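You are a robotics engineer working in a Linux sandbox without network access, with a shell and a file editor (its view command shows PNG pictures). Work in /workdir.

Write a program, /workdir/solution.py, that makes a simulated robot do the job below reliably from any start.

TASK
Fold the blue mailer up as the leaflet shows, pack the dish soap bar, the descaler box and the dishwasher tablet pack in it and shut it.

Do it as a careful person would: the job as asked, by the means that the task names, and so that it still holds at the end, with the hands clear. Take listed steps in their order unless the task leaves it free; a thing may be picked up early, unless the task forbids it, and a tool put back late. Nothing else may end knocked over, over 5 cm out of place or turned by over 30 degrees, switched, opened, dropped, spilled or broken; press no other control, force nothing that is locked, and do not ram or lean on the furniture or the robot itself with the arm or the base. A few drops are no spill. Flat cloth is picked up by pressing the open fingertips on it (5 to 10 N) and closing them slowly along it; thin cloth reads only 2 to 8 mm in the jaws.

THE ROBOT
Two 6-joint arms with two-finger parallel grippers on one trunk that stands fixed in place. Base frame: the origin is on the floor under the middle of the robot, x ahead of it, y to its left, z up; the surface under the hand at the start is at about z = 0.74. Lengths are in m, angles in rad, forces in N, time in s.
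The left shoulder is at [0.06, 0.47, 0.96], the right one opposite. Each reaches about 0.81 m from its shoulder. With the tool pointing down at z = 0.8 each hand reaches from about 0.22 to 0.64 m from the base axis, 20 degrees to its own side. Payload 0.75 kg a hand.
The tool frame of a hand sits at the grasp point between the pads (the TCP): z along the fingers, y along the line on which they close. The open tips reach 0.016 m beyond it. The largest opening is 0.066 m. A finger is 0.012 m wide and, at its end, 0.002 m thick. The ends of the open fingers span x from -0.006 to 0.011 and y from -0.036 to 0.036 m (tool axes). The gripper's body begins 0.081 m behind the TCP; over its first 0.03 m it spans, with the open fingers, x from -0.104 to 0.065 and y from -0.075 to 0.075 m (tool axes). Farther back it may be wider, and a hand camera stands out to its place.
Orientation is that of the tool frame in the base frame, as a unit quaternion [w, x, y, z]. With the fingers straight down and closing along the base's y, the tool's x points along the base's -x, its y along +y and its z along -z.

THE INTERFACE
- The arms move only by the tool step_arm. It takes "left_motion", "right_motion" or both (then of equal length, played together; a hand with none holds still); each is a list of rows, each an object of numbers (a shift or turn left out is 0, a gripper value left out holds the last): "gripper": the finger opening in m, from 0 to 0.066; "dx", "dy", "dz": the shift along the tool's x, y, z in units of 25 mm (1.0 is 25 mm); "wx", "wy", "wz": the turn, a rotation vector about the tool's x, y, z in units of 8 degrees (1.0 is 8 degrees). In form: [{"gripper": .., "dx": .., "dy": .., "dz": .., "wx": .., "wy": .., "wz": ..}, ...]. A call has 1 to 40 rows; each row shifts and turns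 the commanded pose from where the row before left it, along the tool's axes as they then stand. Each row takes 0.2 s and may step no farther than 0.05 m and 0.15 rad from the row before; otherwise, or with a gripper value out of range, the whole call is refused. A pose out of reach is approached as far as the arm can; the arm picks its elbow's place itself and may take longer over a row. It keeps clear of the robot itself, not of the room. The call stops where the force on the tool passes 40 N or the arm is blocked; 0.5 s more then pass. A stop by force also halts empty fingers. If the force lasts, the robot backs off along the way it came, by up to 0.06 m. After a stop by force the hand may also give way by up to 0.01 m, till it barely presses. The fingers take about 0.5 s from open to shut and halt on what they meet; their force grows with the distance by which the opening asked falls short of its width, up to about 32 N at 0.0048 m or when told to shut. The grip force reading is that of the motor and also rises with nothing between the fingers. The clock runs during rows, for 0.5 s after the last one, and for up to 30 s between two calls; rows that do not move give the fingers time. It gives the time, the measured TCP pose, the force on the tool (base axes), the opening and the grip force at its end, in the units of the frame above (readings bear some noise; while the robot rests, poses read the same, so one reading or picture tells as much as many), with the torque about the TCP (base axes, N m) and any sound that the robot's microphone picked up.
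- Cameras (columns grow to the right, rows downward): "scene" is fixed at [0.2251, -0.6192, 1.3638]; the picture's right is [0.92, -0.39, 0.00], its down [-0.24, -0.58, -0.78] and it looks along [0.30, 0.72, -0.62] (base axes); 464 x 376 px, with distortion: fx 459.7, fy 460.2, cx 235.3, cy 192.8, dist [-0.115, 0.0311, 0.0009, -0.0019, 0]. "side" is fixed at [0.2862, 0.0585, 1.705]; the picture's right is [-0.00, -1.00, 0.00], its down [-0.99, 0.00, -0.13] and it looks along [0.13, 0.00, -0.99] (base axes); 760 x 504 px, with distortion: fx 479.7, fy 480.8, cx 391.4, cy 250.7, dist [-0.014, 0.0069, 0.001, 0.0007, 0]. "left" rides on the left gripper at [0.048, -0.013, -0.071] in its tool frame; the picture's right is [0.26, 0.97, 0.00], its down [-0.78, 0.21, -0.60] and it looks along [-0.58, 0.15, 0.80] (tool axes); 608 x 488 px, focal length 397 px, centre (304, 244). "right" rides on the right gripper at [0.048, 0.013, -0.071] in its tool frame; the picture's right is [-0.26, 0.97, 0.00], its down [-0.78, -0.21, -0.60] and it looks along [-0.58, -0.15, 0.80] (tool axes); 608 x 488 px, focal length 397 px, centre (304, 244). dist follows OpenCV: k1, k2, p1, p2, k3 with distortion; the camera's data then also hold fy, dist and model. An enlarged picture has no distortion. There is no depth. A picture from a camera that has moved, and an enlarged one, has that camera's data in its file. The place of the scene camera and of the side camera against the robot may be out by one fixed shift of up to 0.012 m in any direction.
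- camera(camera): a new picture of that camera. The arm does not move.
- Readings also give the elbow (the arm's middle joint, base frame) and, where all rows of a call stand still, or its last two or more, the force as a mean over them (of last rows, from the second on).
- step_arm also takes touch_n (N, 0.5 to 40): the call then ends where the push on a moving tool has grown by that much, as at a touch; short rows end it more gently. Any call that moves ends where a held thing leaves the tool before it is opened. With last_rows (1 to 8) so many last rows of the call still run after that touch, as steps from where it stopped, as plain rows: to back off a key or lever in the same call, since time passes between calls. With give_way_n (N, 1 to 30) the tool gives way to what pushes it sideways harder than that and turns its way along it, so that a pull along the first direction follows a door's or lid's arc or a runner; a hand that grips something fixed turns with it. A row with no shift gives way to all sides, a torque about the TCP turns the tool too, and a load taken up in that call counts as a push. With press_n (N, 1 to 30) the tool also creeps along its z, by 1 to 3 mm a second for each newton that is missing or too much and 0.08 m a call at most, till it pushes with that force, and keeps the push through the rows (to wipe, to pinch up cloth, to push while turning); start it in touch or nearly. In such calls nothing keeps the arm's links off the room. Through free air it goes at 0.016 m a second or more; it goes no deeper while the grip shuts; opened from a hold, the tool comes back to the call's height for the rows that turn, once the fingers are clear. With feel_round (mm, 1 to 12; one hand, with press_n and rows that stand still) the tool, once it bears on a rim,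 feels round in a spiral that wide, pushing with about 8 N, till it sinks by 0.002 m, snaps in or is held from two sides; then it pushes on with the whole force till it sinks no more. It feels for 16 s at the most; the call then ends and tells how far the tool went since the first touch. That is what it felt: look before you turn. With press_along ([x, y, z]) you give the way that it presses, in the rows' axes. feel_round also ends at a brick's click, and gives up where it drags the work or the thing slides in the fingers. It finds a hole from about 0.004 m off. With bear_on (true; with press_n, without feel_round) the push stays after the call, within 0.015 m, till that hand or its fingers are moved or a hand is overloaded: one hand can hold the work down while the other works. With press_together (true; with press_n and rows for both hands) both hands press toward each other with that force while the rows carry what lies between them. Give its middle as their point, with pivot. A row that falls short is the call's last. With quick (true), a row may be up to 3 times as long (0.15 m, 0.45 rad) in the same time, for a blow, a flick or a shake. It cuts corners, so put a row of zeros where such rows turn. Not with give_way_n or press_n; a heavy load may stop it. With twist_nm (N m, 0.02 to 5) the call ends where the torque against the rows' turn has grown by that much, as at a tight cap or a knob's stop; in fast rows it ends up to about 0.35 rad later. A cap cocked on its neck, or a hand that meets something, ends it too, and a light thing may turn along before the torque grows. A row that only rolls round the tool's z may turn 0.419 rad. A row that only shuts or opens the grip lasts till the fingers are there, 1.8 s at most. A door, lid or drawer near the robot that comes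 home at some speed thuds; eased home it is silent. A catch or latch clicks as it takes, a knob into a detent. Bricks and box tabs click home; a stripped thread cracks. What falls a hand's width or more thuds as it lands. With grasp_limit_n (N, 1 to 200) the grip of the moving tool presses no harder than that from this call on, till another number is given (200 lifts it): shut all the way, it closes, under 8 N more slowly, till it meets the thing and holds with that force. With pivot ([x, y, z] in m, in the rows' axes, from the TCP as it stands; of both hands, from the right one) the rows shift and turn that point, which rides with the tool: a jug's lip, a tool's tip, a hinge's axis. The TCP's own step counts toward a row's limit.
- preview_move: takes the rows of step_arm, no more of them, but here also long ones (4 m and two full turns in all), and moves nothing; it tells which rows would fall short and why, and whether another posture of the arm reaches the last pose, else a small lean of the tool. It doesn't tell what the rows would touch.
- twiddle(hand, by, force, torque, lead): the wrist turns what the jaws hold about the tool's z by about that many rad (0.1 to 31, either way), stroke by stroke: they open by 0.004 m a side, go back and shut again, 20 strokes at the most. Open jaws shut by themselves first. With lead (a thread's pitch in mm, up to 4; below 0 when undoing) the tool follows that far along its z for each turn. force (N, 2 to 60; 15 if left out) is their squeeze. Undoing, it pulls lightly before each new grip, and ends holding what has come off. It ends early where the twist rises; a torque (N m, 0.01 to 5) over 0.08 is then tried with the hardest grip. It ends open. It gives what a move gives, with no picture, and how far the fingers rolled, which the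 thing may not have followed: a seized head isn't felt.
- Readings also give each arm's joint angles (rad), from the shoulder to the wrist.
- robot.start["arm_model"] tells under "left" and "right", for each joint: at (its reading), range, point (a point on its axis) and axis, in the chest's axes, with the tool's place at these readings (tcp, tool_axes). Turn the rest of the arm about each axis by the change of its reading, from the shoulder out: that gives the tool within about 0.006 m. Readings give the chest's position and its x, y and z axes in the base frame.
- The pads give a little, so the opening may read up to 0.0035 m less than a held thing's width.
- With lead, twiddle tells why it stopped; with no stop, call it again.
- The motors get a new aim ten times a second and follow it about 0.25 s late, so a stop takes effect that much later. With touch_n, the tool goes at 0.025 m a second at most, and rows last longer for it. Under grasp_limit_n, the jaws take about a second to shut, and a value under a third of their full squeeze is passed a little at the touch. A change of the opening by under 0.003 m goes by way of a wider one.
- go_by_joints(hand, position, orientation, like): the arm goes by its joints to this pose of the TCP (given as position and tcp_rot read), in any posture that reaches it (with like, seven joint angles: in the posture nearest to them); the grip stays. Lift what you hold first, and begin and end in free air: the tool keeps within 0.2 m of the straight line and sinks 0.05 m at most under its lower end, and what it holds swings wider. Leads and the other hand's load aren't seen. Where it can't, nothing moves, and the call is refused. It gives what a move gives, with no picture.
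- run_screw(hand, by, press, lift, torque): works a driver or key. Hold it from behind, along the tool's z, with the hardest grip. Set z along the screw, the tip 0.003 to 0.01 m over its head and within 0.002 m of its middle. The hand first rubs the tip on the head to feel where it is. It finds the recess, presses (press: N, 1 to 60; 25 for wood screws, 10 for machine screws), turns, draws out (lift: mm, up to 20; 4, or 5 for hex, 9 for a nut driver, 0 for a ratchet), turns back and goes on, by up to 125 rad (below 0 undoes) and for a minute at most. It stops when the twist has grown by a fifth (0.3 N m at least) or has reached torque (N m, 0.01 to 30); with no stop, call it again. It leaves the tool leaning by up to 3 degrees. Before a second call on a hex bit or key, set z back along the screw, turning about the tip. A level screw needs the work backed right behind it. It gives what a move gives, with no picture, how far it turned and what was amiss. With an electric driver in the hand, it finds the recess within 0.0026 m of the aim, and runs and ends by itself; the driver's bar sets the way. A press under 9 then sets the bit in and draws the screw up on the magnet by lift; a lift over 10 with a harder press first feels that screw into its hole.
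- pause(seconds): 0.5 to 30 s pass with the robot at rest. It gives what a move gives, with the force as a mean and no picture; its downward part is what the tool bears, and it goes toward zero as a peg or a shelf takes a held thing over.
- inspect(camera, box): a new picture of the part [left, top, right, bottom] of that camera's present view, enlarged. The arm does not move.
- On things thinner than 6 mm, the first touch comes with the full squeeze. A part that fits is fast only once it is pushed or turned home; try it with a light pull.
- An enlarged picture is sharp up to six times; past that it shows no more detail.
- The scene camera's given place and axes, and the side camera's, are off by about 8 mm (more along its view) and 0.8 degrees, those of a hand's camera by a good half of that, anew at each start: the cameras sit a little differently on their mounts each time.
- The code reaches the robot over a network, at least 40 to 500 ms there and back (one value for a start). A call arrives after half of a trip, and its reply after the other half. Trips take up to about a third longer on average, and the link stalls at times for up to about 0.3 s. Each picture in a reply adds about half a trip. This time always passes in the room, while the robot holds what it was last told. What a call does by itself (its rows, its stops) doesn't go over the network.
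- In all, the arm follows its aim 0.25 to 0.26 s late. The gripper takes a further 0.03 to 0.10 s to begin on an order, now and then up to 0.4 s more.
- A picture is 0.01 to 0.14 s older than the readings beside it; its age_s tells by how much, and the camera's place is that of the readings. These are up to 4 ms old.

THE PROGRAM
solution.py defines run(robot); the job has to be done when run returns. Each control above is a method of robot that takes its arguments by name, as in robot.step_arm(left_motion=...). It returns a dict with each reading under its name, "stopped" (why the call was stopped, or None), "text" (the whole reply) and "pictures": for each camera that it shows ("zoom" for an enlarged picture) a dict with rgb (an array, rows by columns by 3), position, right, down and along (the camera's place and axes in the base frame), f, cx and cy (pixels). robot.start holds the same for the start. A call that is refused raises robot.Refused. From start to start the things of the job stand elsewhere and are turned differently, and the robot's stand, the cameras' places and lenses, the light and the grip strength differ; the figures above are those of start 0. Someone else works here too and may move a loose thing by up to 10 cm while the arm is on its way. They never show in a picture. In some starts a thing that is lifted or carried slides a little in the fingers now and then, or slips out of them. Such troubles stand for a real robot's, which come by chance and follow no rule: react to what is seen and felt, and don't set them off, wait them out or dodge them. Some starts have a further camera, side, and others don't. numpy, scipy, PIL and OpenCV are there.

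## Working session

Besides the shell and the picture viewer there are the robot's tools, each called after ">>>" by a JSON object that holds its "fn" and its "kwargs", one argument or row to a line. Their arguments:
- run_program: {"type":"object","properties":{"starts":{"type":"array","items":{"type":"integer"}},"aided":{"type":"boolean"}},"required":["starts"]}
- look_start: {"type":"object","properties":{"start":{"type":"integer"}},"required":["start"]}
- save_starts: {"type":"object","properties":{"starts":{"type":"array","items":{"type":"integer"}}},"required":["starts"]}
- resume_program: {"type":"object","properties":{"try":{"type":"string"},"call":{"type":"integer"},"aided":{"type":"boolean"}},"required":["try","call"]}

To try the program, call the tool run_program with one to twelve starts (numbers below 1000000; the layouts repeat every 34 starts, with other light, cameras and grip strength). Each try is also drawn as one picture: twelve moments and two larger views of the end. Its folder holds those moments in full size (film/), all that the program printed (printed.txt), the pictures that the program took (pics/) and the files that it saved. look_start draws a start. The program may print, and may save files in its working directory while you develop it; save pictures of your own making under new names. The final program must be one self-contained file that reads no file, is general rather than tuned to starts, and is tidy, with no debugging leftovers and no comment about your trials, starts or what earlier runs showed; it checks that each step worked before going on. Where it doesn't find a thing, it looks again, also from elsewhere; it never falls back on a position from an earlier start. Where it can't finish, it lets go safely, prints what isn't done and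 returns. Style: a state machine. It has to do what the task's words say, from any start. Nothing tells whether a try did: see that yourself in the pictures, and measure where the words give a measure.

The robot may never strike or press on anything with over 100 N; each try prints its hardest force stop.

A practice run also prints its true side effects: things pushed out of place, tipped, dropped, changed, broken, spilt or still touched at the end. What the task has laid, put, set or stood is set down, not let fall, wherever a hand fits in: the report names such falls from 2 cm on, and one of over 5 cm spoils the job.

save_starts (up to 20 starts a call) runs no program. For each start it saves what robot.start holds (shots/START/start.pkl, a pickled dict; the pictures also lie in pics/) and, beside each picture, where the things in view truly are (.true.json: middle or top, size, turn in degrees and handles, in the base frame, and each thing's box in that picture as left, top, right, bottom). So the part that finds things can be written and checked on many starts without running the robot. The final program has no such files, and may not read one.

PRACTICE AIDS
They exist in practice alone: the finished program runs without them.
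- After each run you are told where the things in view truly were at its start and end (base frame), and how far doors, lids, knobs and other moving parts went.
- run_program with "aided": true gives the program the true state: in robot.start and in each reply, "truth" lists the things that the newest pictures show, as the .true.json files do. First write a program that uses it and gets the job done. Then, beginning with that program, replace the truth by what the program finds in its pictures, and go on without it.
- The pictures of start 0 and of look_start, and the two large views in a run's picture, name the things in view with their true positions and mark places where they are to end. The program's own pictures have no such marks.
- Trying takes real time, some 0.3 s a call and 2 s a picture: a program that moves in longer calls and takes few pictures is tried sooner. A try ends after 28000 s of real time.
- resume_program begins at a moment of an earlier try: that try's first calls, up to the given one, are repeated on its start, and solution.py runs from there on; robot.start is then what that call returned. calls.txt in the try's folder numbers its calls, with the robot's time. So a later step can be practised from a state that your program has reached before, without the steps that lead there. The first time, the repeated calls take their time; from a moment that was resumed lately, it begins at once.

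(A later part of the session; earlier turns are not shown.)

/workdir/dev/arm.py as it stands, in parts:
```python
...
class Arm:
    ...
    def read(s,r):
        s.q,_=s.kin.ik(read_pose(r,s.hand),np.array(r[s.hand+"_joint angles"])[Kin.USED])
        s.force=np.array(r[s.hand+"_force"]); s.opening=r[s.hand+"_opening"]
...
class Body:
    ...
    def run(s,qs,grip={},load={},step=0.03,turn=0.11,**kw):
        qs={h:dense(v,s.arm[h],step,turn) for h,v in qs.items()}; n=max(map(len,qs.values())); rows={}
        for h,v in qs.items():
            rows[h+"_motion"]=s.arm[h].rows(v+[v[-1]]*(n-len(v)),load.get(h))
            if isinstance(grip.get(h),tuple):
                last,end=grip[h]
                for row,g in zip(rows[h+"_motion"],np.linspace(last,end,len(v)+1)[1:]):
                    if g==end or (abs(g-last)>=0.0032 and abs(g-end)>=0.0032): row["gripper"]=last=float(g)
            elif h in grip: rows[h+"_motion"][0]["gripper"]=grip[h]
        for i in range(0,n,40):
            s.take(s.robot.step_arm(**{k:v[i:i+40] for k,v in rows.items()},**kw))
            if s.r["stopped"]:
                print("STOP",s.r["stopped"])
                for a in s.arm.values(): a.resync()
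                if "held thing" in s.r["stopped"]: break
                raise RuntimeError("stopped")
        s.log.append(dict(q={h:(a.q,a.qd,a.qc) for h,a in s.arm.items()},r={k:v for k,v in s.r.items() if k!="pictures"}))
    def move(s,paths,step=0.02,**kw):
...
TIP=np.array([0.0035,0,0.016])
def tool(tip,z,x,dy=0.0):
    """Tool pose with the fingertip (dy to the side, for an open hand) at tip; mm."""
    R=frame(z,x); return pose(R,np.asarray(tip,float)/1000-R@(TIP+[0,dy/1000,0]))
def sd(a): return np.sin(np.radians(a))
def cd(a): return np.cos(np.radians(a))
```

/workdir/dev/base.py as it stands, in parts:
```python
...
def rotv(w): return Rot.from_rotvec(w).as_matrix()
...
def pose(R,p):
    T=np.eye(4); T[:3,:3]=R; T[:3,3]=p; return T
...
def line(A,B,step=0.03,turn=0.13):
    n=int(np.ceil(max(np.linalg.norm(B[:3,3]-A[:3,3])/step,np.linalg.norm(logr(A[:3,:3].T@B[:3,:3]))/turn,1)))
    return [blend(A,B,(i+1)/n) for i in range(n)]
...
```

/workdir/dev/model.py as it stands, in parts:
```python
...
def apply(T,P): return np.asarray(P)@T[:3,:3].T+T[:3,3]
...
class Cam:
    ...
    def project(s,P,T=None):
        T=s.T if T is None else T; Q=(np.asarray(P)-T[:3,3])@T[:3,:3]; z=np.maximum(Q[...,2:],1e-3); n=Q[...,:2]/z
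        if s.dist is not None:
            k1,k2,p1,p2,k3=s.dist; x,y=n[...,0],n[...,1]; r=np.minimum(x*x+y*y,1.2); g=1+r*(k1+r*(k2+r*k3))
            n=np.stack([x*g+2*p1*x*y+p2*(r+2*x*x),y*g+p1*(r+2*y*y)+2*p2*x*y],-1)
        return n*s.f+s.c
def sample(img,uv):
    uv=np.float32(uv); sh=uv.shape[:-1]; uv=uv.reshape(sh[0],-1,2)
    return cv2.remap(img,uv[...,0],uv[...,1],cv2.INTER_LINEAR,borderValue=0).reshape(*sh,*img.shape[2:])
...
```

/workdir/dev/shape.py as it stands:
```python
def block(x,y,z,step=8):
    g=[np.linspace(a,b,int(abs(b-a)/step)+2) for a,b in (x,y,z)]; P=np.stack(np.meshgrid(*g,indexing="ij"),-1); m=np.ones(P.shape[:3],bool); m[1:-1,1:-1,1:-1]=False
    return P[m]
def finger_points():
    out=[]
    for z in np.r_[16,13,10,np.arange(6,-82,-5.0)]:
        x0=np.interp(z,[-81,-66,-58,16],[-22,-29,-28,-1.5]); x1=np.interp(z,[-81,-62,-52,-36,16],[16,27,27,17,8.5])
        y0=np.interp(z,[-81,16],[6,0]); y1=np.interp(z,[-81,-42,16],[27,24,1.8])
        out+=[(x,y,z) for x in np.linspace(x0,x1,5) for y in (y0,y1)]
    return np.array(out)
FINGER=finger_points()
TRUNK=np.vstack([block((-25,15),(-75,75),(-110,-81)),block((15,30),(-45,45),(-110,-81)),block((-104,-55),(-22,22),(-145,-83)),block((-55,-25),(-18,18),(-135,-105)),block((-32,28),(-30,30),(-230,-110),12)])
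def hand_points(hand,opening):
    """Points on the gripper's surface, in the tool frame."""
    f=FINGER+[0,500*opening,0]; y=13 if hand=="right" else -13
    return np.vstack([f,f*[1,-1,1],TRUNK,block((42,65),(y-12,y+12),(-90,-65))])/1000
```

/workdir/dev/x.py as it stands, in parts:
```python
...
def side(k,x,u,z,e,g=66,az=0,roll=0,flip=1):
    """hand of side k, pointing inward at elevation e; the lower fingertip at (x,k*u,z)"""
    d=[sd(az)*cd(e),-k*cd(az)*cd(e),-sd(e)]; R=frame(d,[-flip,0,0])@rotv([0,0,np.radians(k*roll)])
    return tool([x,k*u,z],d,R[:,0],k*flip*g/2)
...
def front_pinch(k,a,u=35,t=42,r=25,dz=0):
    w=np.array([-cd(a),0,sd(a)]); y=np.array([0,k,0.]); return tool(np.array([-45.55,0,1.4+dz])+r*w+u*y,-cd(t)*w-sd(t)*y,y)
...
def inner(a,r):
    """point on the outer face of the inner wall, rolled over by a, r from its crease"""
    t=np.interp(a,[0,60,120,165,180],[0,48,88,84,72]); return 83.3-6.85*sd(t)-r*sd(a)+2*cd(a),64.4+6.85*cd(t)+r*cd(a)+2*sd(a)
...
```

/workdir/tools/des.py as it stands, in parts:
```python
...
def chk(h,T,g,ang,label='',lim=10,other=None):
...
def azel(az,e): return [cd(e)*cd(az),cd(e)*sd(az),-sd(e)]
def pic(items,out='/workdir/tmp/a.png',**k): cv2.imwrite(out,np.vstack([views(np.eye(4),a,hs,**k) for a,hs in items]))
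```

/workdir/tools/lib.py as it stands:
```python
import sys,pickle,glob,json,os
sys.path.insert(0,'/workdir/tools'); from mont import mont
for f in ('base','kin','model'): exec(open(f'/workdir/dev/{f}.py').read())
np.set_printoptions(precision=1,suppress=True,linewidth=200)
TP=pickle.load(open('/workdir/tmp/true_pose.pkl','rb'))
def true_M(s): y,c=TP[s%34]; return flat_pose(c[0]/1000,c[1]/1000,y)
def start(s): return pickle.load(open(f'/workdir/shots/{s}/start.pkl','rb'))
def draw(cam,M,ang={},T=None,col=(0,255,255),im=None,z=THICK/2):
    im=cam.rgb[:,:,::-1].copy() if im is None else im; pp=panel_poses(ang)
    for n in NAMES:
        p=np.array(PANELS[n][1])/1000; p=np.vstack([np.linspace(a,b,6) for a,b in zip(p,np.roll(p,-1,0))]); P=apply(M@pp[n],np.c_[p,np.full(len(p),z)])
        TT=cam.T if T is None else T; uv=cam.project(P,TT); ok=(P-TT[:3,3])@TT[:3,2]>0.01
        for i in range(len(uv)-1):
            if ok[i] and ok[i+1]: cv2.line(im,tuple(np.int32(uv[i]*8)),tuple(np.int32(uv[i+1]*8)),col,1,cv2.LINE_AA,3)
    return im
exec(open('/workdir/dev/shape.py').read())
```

>>> {"fn": "resume_program", "kwargs": {
  "try": "021_start22",
  "call": 19,
  "aided": true
}}

```text
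start 22: the program ran to its end; ended at 147 s after 88 calls; force stops 0; side effects: none; picture: runs/039_start22/film.png
truly, at the start (base frame, m): blue mailer middle [0.305, 0.025, 0.741], turned -91.0 degrees; dish soap bar middle [0.287, 0.337, 0.749], turned -31.0 degrees; blue mailer inside top [0.309, 0.025, 0.743], turned -91.0 degrees; descaler box middle [0.521, 0.192, 0.748], turned -110.0 degrees; dishwasher tablet pack middle [0.476, -0.189, 0.748], turned -54.0 degrees; vent tube middle [0.442, 0.425, 0.8], turned -90.0 degrees; vent tube middle [0.372, 0.425, 0.8], turned -90.0 degrees; vent tube middle [0.512, 0.425, 0.8], turned -90.0 degrees; blue mailer right wall top middle [0.303, -0.125, 0.741], turned to -0.0 degrees (shut 90.0, open 0.0); blue mailer right outer wall middle [0.304, -0.09, 0.741], turned to -0.0 degrees (shut 90.0, open 0.0); blue mailer right back ear middle [0.379, -0.075, 0.741], turned to 0.0 degrees (shut 90.0, open 0.0); blue mailer right inner wall middle [0.303, -0.159, 0.741], turned to -0.0 degrees (shut 90.0, open 0.0); blue mailer right front ear middle [0.229, -0.074, 0.741], turned to -0.0 degrees (shut 90.0, open 0.0); blue mailer right lid wing middle [0.456, -0.071, 0.741], turned to 0.0 degrees (shut 90.0, open 0.0); blue mailer back wall middle [0.382, 0.024, 0.741], turned to -0.0 degrees (shut 90.0, open 0.0); blue mailer front wall middle [0.228, 0.026, 0.741], turned to 0.0 degrees (shut 90.0, open 0.0)
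truly, at the end (base frame, m): blue mailer middle [0.364, 0.033, 0.742], turned -92.0 degrees; dish soap bar middle [0.287, 0.337, 0.749], turned -31.0 degrees; blue mailer inside top [0.368, 0.032, 0.743], turned -92.0 degrees; descaler box middle [0.521, 0.197, 0.748], turned -110.0 degrees; dishwasher tablet pack middle [0.258, -0.302, 0.748], turned 0.0 degrees; blue mailer right wall top middle [0.361, -0.048, 0.805], turned to 81.8 degrees (shut 90.0, open 0.0); blue mailer front wall middle [0.312, 0.035, 0.772], turned to 77.9 degrees (shut 90.0, open 0.0); blue mailer right inner wall middle [0.361, -0.044, 0.775], turned to 97.5 degrees (shut 90.0, open 0.0); blue mailer right outer wall middle [0.361, -0.051, 0.773], turned to 89.4 degrees (shut 90.0, open 0.0); blue mailer right front ear middle [0.329, -0.046, 0.775], turned to 89.2 degrees (shut 90.0, open 0.0); blue mailer left front ear middle [0.317, 0.134, 0.771], turned to 0.0 degrees (shut 90.0, open 0.0); blue mailer left outer wall middle [0.369, 0.148, 0.742], turned to 0.0 degrees (shut 90.0, open 0.0); blue mailer right back ear middle [0.436, -0.07, 0.742], turned to 0.7 degrees (shut 90.0, open 0.0); blue mailer left wall top middle [0.371, 0.182, 0.742], turned to 0.5 degrees (shut 90.0, open 0.0); blue mailer back wall middle [0.442, 0.029, 0.742], turned to 0.1 degrees (shut 90.0, open 0.0); blue mailer left back ear middle [0.444, 0.129, 0.742], turned to 1.0 degrees (shut 90.0, open 0.0)
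truly, parts that move: blue mailer right wall top turns from 90 (shut) to 0 (open) degrees: -0 at the start, -0 to 92.3 on the way, 81.8 at the end; blue mailer right outer wall turns from 90 (shut) to 0 (open) degrees: -0 at the start, -0 to 90.4 on the way, 89.4 at the end; blue mailer right back ear turns from 90 (shut) to 0 (open) degrees: 0 at the start, 0 to 0.7 on the way, 0.7 at the end; blue mailer right inner wall turns from 90 (shut) to 0 (open) degrees: -0 at the start, -0 to 111.3 on the way, 97.5 at the end; blue mailer right front ear turns from 90 (shut) to 0 (open) degrees: -0 at the start, -0 to 144.6 on the way, 89.2 at the end; blue mailer right lid wing turns from 90 (shut) to 0 (open) degrees: 0 at the start, 0 to 0.6 on the way, 0.6 at the end; blue mailer back wall turns from 90 (shut) to 0 (open) degrees: -0 at the start, -0 to 2.9 on the way, 0.1 at the end; blue mailer front wall turns from 90 (shut) to 0 (open) degrees: 0 at the start, 0 to 87.9 on the way, 77.9 at the end
ont ear=35
  down [-70.8 125.    0.6] push [-74.4 118.6   0.6] [ 0.  -8.5  2.7] top [-74.8 110.6  24.3] [-1.8 -7.1  0.5] probe [-71.4 109.8   4.1] [-1.9 -3.2  1.1]
wedged L 14 6 5 / -0 -0 22 R -99 -74 1 / -1 -7 0 | M[0 1 1] y-2 t0 Rfront ear=28 front=6
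heaved L 15 6 5 / 0 -3 22 R -54 -77 44 / -7 -3 -2 | M[0 2 1] y-1 t0 Rfront ear=26 front=88
off L 15 6 5 / 1 -2 22 R -91 -143 23 / 1 1 -3 | M[1 2 1] y-1 t0 Rfront ear=15 front=48
home [0.362, 0.027, 0.741] -91.0
wide L -26 45 20 / -0 2 -2 R -93 -127 52 / -0 1 -1 | M[0 0 1] y-1 t0 Rfront ear=15 front=48
pinched L -49 43 18 / -3 2 1 R -93 -127 52 / 1 1 -2 | M[ 0 -1  1] y-1 t0 Rfront ear=14 front=80
pressed L -48 43 15 / -0 -0 10 R -93 -127 52 / 1 0 -1 | M[ 0 -1  1] y-1 t0 Rfront ear=14 front=82
home [0.362, 0.026, 0.741] -91.0
ear peak L -47 45 13 / -1 0 9 R -24 -56 25 / -1 -2 1 | M[1 2 1] y0 t0 Rfront ear=145 front=82
ear off L -47 45 13 / -1 -0 10 R -21 -158 57 / 1 2 -3 | M[1 2 1] y0 t0 Rfront ear=82 front=82
fork L -48 45 60 / 2 -1 -3 R -12 -164 60 / -2 -1 2 | M[-1  1 40] y-1 t12 Rfront ear=82 front=66
down L -49 45 12 / -1 0 11 R -12 -164 60 / -2 -2 1 | M[-2  0  1] y-1 t0 Rfront ear=82 Rinner=2 Router=4 Rtop=2 front=82
home [0.36, 0.026, 0.741] -91.0
off L -47 45 11 / -1 1 9 R 2 -153 166 / 3 1 -2 | M[0 1 1] y-1 t0 Rfront ear=82 Router=45 Rtop=24 front=82
o120 L -47 45 11 / -2 -0 9 R -0 -93 41 / -3 -4 2 | M[1 1 1] y-1 t0 Rfront ear=89 Rinner=24 Router=90 Rtop=92 front=82
g30 L -46 45 10 / -1 0 9 R -2 -85 13 / 3 5 -2 | M[1 1 1] y0 t0 Rfront ear=89 Rinner=69 Router=90 Rtop=92 front=82
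shut L -46 47 10 / -0 -1 8 R -0 -81 15 / 5 7 0 | M[2 3 2] y0 t0 Rfront ear=89 Rinner=111 Router=90 Rtop=69 front=82
0.0082 31.1
push L -46 47 10 / -1 -3 6 R 0 -81 14 / 0 3 14 | M[2 3 1] y0 t0 Rfront ear=89 Rinner=101 Router=90 Rtop=79 front=82
SOUND heard click
push L -46 46 10 / 0 -1 6 R -1 -82 5 / 2 7 11 | M[2 3 1] y0 t0 Rfront ear=89 Rinner=98 Router=90 Rtop=82 front=82
to 90 L -40 49 11 / -7 -2 2 R -2 -43 5 / 2 2 7 | M[5 3 2] y-3 t1 Rfront ear=89 Rinner=98 Router=90 Rtop=82 front=83
let go L -46 44 15 / 1 -2 -3 R -2 -44 5 / 0 0 9 | M[4 3 2] y-2 t1 Rfront ear=89 Rinner=98 Router=90 Rtop=82 front=83
end L -47 43 117 / 0 -0 -3 R -1 -48 124 / 0 0 -1 | M[4 7 2] y-2 t0 Rfront ear=89 Rinner=98 Router=89 Rtop=82 front=78
end L -47 41 119 / 1 -2 -1 R 0 -46 128 / 2 1 -0 | M[4 7 2] y-2 t0 Rfront ear=89 Rinner=98 Router=89 Rtop=82 front=78
marks {'front1': 19, 'pinch': 50, 'ear': 62, 'fork': 70, 'r1': 78, 'r2': 83, 'r4': 97, 'end': 107}
```

```bash
cd /workdir
cat > tmp/t.py <<'E'
exec(open('/workdir/tools/lib.py').read())
for s in range(34):
    T={}
    for f in glob.glob(f'/workdir/shots/{s}/pics/*.true.json'):
        d=json.load(open(f)); d=d if isinstance(d,list) else d.get('things',d)
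        for t in d: T[(t['name'],tuple(np.round(t.get('centre',t.get('top',[0]*3)),2)))]=t
    y,c=TP[s]; o=[]; other=[]
    for (n,p),t in T.items():
        if 'mailer' in n or 'goal' in n: continue
        p=np.array(t.get('centre',t.get('top')))*1000
        if any(w in n for w in('soap','descaler','tablet')): o.append((n[:6],int(p[0]),int(p[1])))
        else: other.append((int(p[1]),int(p[0]),n))
    other.sort()
    print(s,'M',int(c[0]),int(c[1]),int(np.degrees(y)),'|',*['%d,%d'%v[1:] for v in sorted(o)],'|',other[0] if other else '',len(other),sorted(v[1] for v in other if v[0]<other[0][0]+30))
E
python3 tmp/t.py
```

```text
0 M 347 -39 19 | 560,254 389,256 512,-218 | (375, 422, 'vent tube') 2 [422, 492]
1 M 296 82 -27 | 473,339 368,366 280,-183 | (475, 322, 'vent tube') 3 [322, 392, 462]
2 M 390 38 -32 | 430,323 313,362 287,-225 | (475, 372, 'vent tube') 3 [372, 442, 512]
3 M 325 -174 11 | 299,141 507,131 520,-321 |  0 []
4 M 357 -42 8 | 568,200 439,187 530,-267 | (375, 372, 'vent tube') 6 [372, 442, 512]
5 M 447 -142 -35 | 616,89 365,192 476,-381 |  0 []
6 M 364 -29 -37 | 515,229 316,228 520,-316 | (375, 422, 'vent tube') 1 [422]
7 M 297 -124 -1 | 472,102 611,66 470,-347 | (275, 372, 'vent tube') 3 [372, 442, 512]
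8 M 352 -84 -5 | 475,98 407,223 486,-310 | (325, 422, 'vent tube') 2 [422, 492]
9 M 381 -39 -35 | 318,267 548,211 563,-317 |  0 []
10 M 258 16 -10 | 487,207 347,318 500,-214 | (425, 322, 'vent tube') 3 [322, 392, 462]
11 M 353 -130 -15 | 590,37 408,202 507,-372 |  0 []
12 M 270 -36 0 | 278,285 407,175 544,-233 | (325, 372, 'vent tube') 3 [372, 442, 512]
13 M 273 -18 -5 | 486,217 510,133 544,-261 | (375, 372, 'vent tube') 2 [372, 442]
14 M 393 -69 -9 | 454,270 365,248 479,-317 | (375, 472, 'vent tube') 4 [472, 542, 612]
15 M 346 -47 -38 | 360,237 535,175 373,-308 |  0 []
16 M 308 38 4 | 442,328 298,343 504,-159 | (475, 322, 'vent tube') 3 [322, 392, 462]
17 M 331 -111 16 | 463,128 340,214 637,-272 | (325, 422, 'vent tube') 1 [422]
18 M 319 -55 20 | 418,230 514,158 329,-335 |  0 []
19 M 318 86 0 | 588,372 541,253 523,-177 | (475, 422, 'vent tube') 5 [422, 492, 562]
20 M 372 10 -1 | 558,219 585,118 462,-243 | (325, 422, 'vent tube') 2 [422, 492]
21 M 366 7 -27 | 596,146 337,281 356,-287 | (425, 422, 'vent tube') 2 [422, 492]
22 M 304 25 0 | 521,192 287,337 476,-189 | (425, 372, 'vent tube') 3 [372, 442, 512]
23 M 284 -28 -17 | 400,243 292,293 391,-255 | (425, 322, 'vent tube') 3 [322, 392, 462]
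24 M 391 60 -19 | 592,206 386,287 610,-163 | (425, 422, 'vent tube') 1 [422]
25 M 410 123 4 | 541,393 555,294 551,-158 | (475, 472, 'vent tube') 2 [472, 542]
26 M 299 -33 -13 | 509,270 544,171 328,-313 |  0 []
27 M 401 -59 -20 | 604,176 390,299 614,-265 | (375, 472, 'vent tube') 1 [472]
28 M 415 -161 -2 | 515,147 324,159 559,-353 | (275, 422, 'vent tube') 2 [422, 492]
29 M 371 -27 0 | 491,157 312,285 589,-192 |  0 []
30 M 359 -86 16 | 474,220 319,230 537,-254 | (325, 422, 'vent tube') 1 [422]
31 M 397 31 -9 | 360,314 529,196 516,-305 | (375, 472, 'vent tube') 2 [472, 542]
32 M 349 -9 -30 | 432,266 318,257 415,-294 | (375, 372, 'vent tube') 3 [372, 442, 512]
33 M 398 -26 33 | 535,235 347,296 661,-243 |  0 []
```

```bash
cd /workdir; cat > tmp/t.py <<'E'
exec(open('/workdir/tools/lib.py').read())
ims=[]
for s in (1,2,3,5,7,9,10,12,13,16,19,20,24,27,30,33):
    c=Cam(start(s)['pictures']['side']); X,Y=np.meshgrid(np.arange(0.85,0.1,-0.003),np.arange(0.6,-0.6,-0.003),indexing='ij')
    im=sample(c.rgb,c.project(np.stack([X,Y,0*X+0.74],-1)))[:,:,::-1].copy()
    for x in (0.2,0.4,0.6): cv2.line(im,(0,int((0.85-x)/0.003)),(400,int((0.85-x)/0.003)),(0,0,255),1)
    cv2.line(im,(200,0),(200,250),(0,0,255),1); cv2.putText(im,str(s),(4,16),0,0.5,(0,255,255),2); ims.append(im)
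cv2.imwrite('/workdir/tmp/a.png',np.vstack([np.hstack(ims[i:i+4]) for i in range(0,16,4)]))
E
python3 tmp/t.py
```

```text
(no output)
```

View /workdir/tmp/a.png

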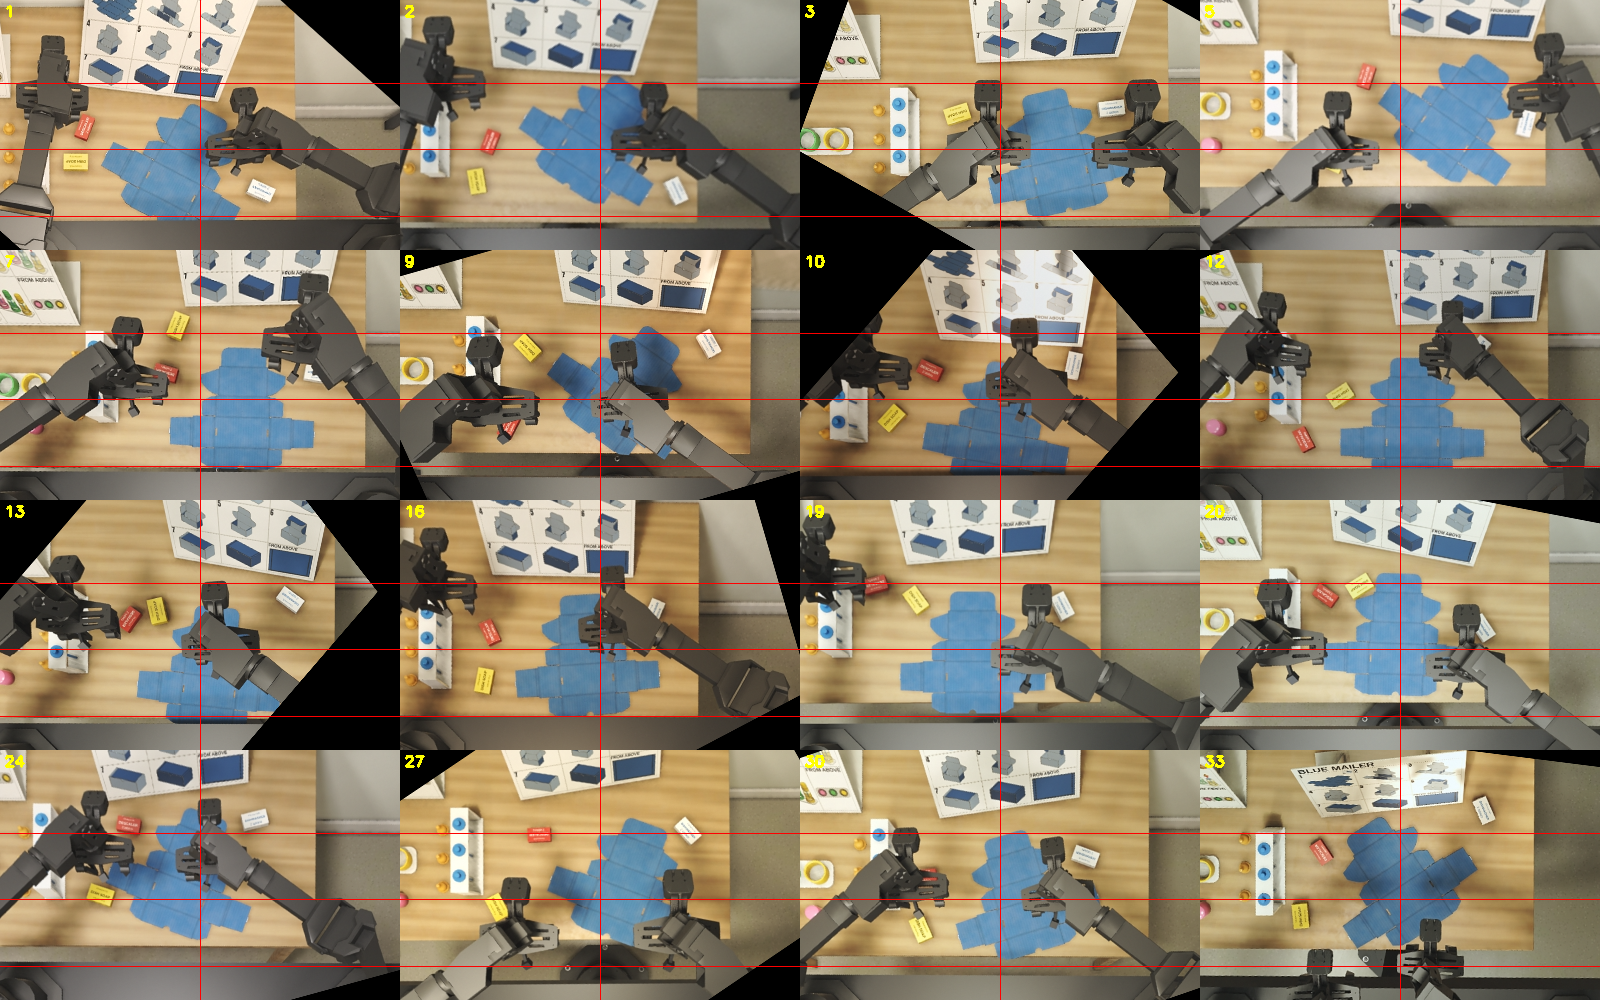

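```bash
cd /workdir; cat >> dev/x.py <<'E'
def turned(T,w,dy=0): R=rotv(np.radians(w)); p=apply(T,TIP+[0,dy/1000,0]); return pose(R,p-R@p)@T
def hD(k,x,u,tx,ty): return lambda z:tool([x,k*u,z+5*sd(ty)],[sd(tx),-k*sd(ty),-cd(tx)*cd(ty)],[0,k,0])
def heave_pose(k,s,a,u,r=50,e=33,roll=0): return turned(side(k,s*(45.5+r*cd(a)+4*sd(a)),u,0.5+r*sd(a),e),[0,-s*roll*a,0],k*33)
def ear_pose(k,s,a,f,e,rw,rho=32,az=0,flip=-1,off=4):
    w=np.array([s*cd(a),0,sd(a)]); n=np.array([-s*sd(a),0,cd(a)]); y=np.array([0,k,0.])
    p=np.array([s*45.55,k*79.9,1.4])+rw*w+rho*(cd(f)*y+sd(f)*n)-off*(-sd(f)*y+cd(f)*n)
    return side(k,p[0],k*p[1],p[2],e,0,az=az,flip=flip)
def jawflip(k,u,z,e,g,inner,x=0,flip=-1): return side(k,x,u,z,e,-g if inner else g,flip=flip)
E
cat > tmp/t.py <<'E'
exec(open('/workdir/tools/des.py').read())
s=open('/workdir/dev/x.py').read(); exec(s[s.index('HAND={1'):])
H=hD(1,0,15,18,28)(2.8)
for fr in (0,79): chk('left',H,0,{'back':88,'front':fr},'holdD f%d'%fr)
for roll in (0.4,0.6):
  for a in (30,60,88): chk('right',heave_pose(-1,1,a,74,roll=roll),0.066,{'back':a,'right back ear':25},'heave %d r%.1f'%(a,roll),other=('left',H,0))
P=front_pinch(1,85,r=14,u=45)
for fl in (1,-1):
  for f in (-15,30,90,150): chk('right',ear_pose(-1,1,48+8*cd(f),f,42,36,flip=fl),0,{'back':48+8*cd(f),'right back ear':max(f,15),'front':82,'right front ear':82},'RB ear %d fl%d'%(f,fl),other=('left',P,0))
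A={'back':48,'front':82,'right front ear':89,'right back ear':89,'right outer':90,'right top':82,'right inner':98}
for fl in (1,-1):
  R=jawflip(-1,75,20,90,10,1,flip=fl); chk('right',R,0.01,A,'R hold fl%d'%fl)
  for s_,a,rw in ((-1,82,22),(1,45,36)):
    for f in (-15,150): chk('left',ear_pose(1,s_,a,f,42,rw,flip=-s_),0,{**A,'left %s ear'%('back' if s_>0 else 'front'):max(f,0)},'  L ear s%d %d'%(s_,f),other=('right',R,0.01))
  chk('left',jawflip(1,*inner(120,54),90,66,1,flip=fl),0.066,{**A,'left outer':90,'left top':90,'left inner':30},'  L o120',other=('right',R,0.01))
  chk('left',jawflip(1,*inner(75,54),80,66,1,flip=fl),0.066,{**A,'left outer':90,'left top':60,'left inner':15},'  L o75',other=('right',R,0.01))
E
python3 tmp/t.py
```

```text
holdD f0 l [  1   7 -40] tab 34  xmax 43  | base 0@(8,-1,16); lid 5@(15,75,-81); Lwing 6@(15,75,-81)
holdD f79 l [  1   7 -40] tab 34  xmax 43  | base 0@(8,-1,16); front 4@(22,-37,-81); lid 5@(15,75,-81); Lfront ear 2@(30,-37,-81); Lwing 6@(15,75,-81)
heave 30 r0.4 r [ 97  41 -56] tab 32  xmax 183  oth 87 | back -6@(-1,-33,16); lid 7@(-2,-33,13); Rback ear -13@(11,-42,-4); Rwing 6@(-8,-34,-4)
heave 60 r0.4 r [116  38 -82] tab 47  xmax 146  oth 58 | back -6@(1,-33,16); lid 9@(-2,-33,13); Rback ear -12@(11,-42,-4); Rwing 4@(-10,-34,-9)
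heave 88 r0.4 r [ 137   40 -109] tab 50  xmax 103  oth 39 | back -6@(3,-33,16); Rback ear -11@(10,-40,1); Rwing 8@(-14,-35,-19)
heave 30 r0.6 r [106  39 -69] tab 31  xmax 174  oth 79 | back -6@(-1,-33,16); lid 7@(-2,-33,13); Rback ear -14@(11,-42,-4); Rwing 6@(-6,-33,1)
heave 60 r0.6 r [ 134   40 -108] tab 43  xmax 124  oth 51 | back -6@(1,-33,16); lid 8@(-2,-33,13); Rback ear -13@(11,-42,-4); Rwing 4@(-10,-34,-9)
heave 88 r0.6 r [ 157   51 -139] tab 42  xmax 66  oth 38 | back -6@(3,-33,16); Rback ear -13@(11,-42,-4); Rwing 5@(-10,-34,-9)
RB ear -15 fl1 r [ 77  43 -35] tab 33  xmax 183  oth 190 | Rback ear 3@(11,9,-4)
RB ear 30 fl1 r [ 79  42 -36] tab 47  xmax 163  oth 179 | Rback ear -11@(1,1,16)
RB ear 90 fl1 r [ 79  40 -32] tab 59  xmax 153  oth 154 | Rback ear 1@(-1,1,16)
RB ear 150 fl1 r [ 77  39 -27] tab 49  xmax 167  oth 138 | Rback ear 0@(-1,0,16)
RB ear -15 fl-1 r [ 78  42 144] tab 33  xmax 137  oth 185 | Rback ear 0@(-8,-9,-4)
RB ear 30 fl-1 r [ 80  41 143] tab 47  xmax 117  oth 175 | Rback ear -11@(6,-1,16)
RB ear 90 fl-1 r [ 80  39 147] tab 59  xmax 107  oth 148 | Rback ear 1@(-1,-1,16)
RB ear 150 fl-1 r [ 78  38 152] tab 49  xmax 121  oth 128 | Rback ear 0@(8,0,16); Rwing 7@(65,25,-65)
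R hold fl1 r [ 0 57 52] tab 70  xmax 108  | Router 0@(-1,-5,16); Rtop 4@(-17,7,-29); Rinner 0@(-1,5,16); Rfront ear 3@(8,-5,16)
  L ear s-1 -15 l [108  37 -62] tab 31  xmax 47  oth 138 | Lfront ear -10@(-3,-4,10)
  L ear s-1 150 l [ 99  34 -47] tab 35  xmax 78  oth 81 | Lfront ear -20@(10,0,1)
  L ear s1 -15 l [ 78  42 144] tab 27  xmax 141  oth 139 | Lback ear -10@(-3,4,10)
  L ear s1 150 l [ 78  38 151] tab 50  xmax 119  oth 83 | Lback ear -14@(3,-2,13); Lwing 0@(65,-13,-65)
  L o120 l [ 0 61 53] tab 89  xmax 108  oth 2 | Louter 10@(-1,33,16); Linner 1@(-1,-33,16)
  L o75 l [ 8 54 46] tab 118  xmax 108  oth 18 | Ltop 10@(-1,33,16); Linner 1@(-1,-34,16)
R hold fl-1 r [   0   56 -128] tab 70  xmax 62  | Router 0@(-1,5,16); Rtop 4@(-17,-7,-29); Rinner 0@(-1,-5,16); Rfront ear 3@(-2,5,13)
  L ear s-1 -15 l [108  37 -62] tab 31  xmax 47  oth 137 | Lfront ear -10@(-3,-4,10)
  L ear s-1 150 l [ 99  34 -47] tab 35  xmax 78  oth 81 | Lfront ear -20@(10,0,1)
  L ear s1 -15 l [ 78  42 144] tab 27  xmax 141  oth 142 | Lback ear -10@(-3,4,10)
  L ear s1 150 l [ 78  38 151] tab 50  xmax 119  oth 84 | Lback ear -14@(3,-2,13); Lwing 0@(65,-13,-65)
  L o120 l [   0   61 -126] tab 89  xmax 62  oth 2 | Louter 10@(-1,-33,16); Linner 1@(-1,33,16)
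  L o75 l [   8   54 -133] tab 118  xmax 62  oth 18 | Ltop 10@(-1,-33,16); Linner 1@(-1,34,16)
```

```bash
cd /workdir; ls; ls dev tools runs | head -120; wc -l dev/*.py tools/*.py
```

```text
dev
pics
runs
shots
solution.py
start0
tmp
tools
dev:
arm.py
base.py
e1.py
e10.py
e11.py
e12.py
e13.py
e14.py
e2.py
e3.py
e4.py
e5.py
e6.py
e7.py
e8.py
e9.py
kin.py
model.py
shape.py
x.py

runs:
003_start0
004_start22
005_start22
006_start12
006_start22
007_start22
008_start22
009_start22
010_start22
011_start22
012_start22
013_start22
014_start22
015_start22
016_start22
017_start22
018_start22
019_start22
020_start12
020_start22
021_start22
022_start22
023_start22
024_start22
025_start22
026_start22
027_start22
028_start22
029_start22
030_start22
031_start22
032_start22
033_start22
034_start22
035_start22
036_start22
037_start22
038_start22
039_start22

tools:
des.py
dry.py
geo.py
lib.py
mk.py
mont.py
ov.py
plot.py
show.py
  122 dev/arm.py
   47 dev/base.py
   15 dev/e1.py
   17 dev/e10.py
    9 dev/e11.py
   10 dev/e12.py
   53 dev/e13.py
   17 dev/e14.py
    9 dev/e2.py
   11 dev/e3.py
   20 dev/e4.py
   17 dev/e5.py
   20 dev/e6.py
   19 dev/e7.py
   22 dev/e8.py
   20 dev/e9.py
   27 dev/kin.py
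   83 dev/model.py
   16 dev/shape.py
  199 dev/x.py
   27 tools/des.py
   43 tools/dry.py
   21 tools/geo.py
   16 tools/lib.py
   11 tools/mk.py
   14 tools/mont.py
   16 tools/ov.py
    9 tools/plot.py
    8 tools/show.py
  918 total
```

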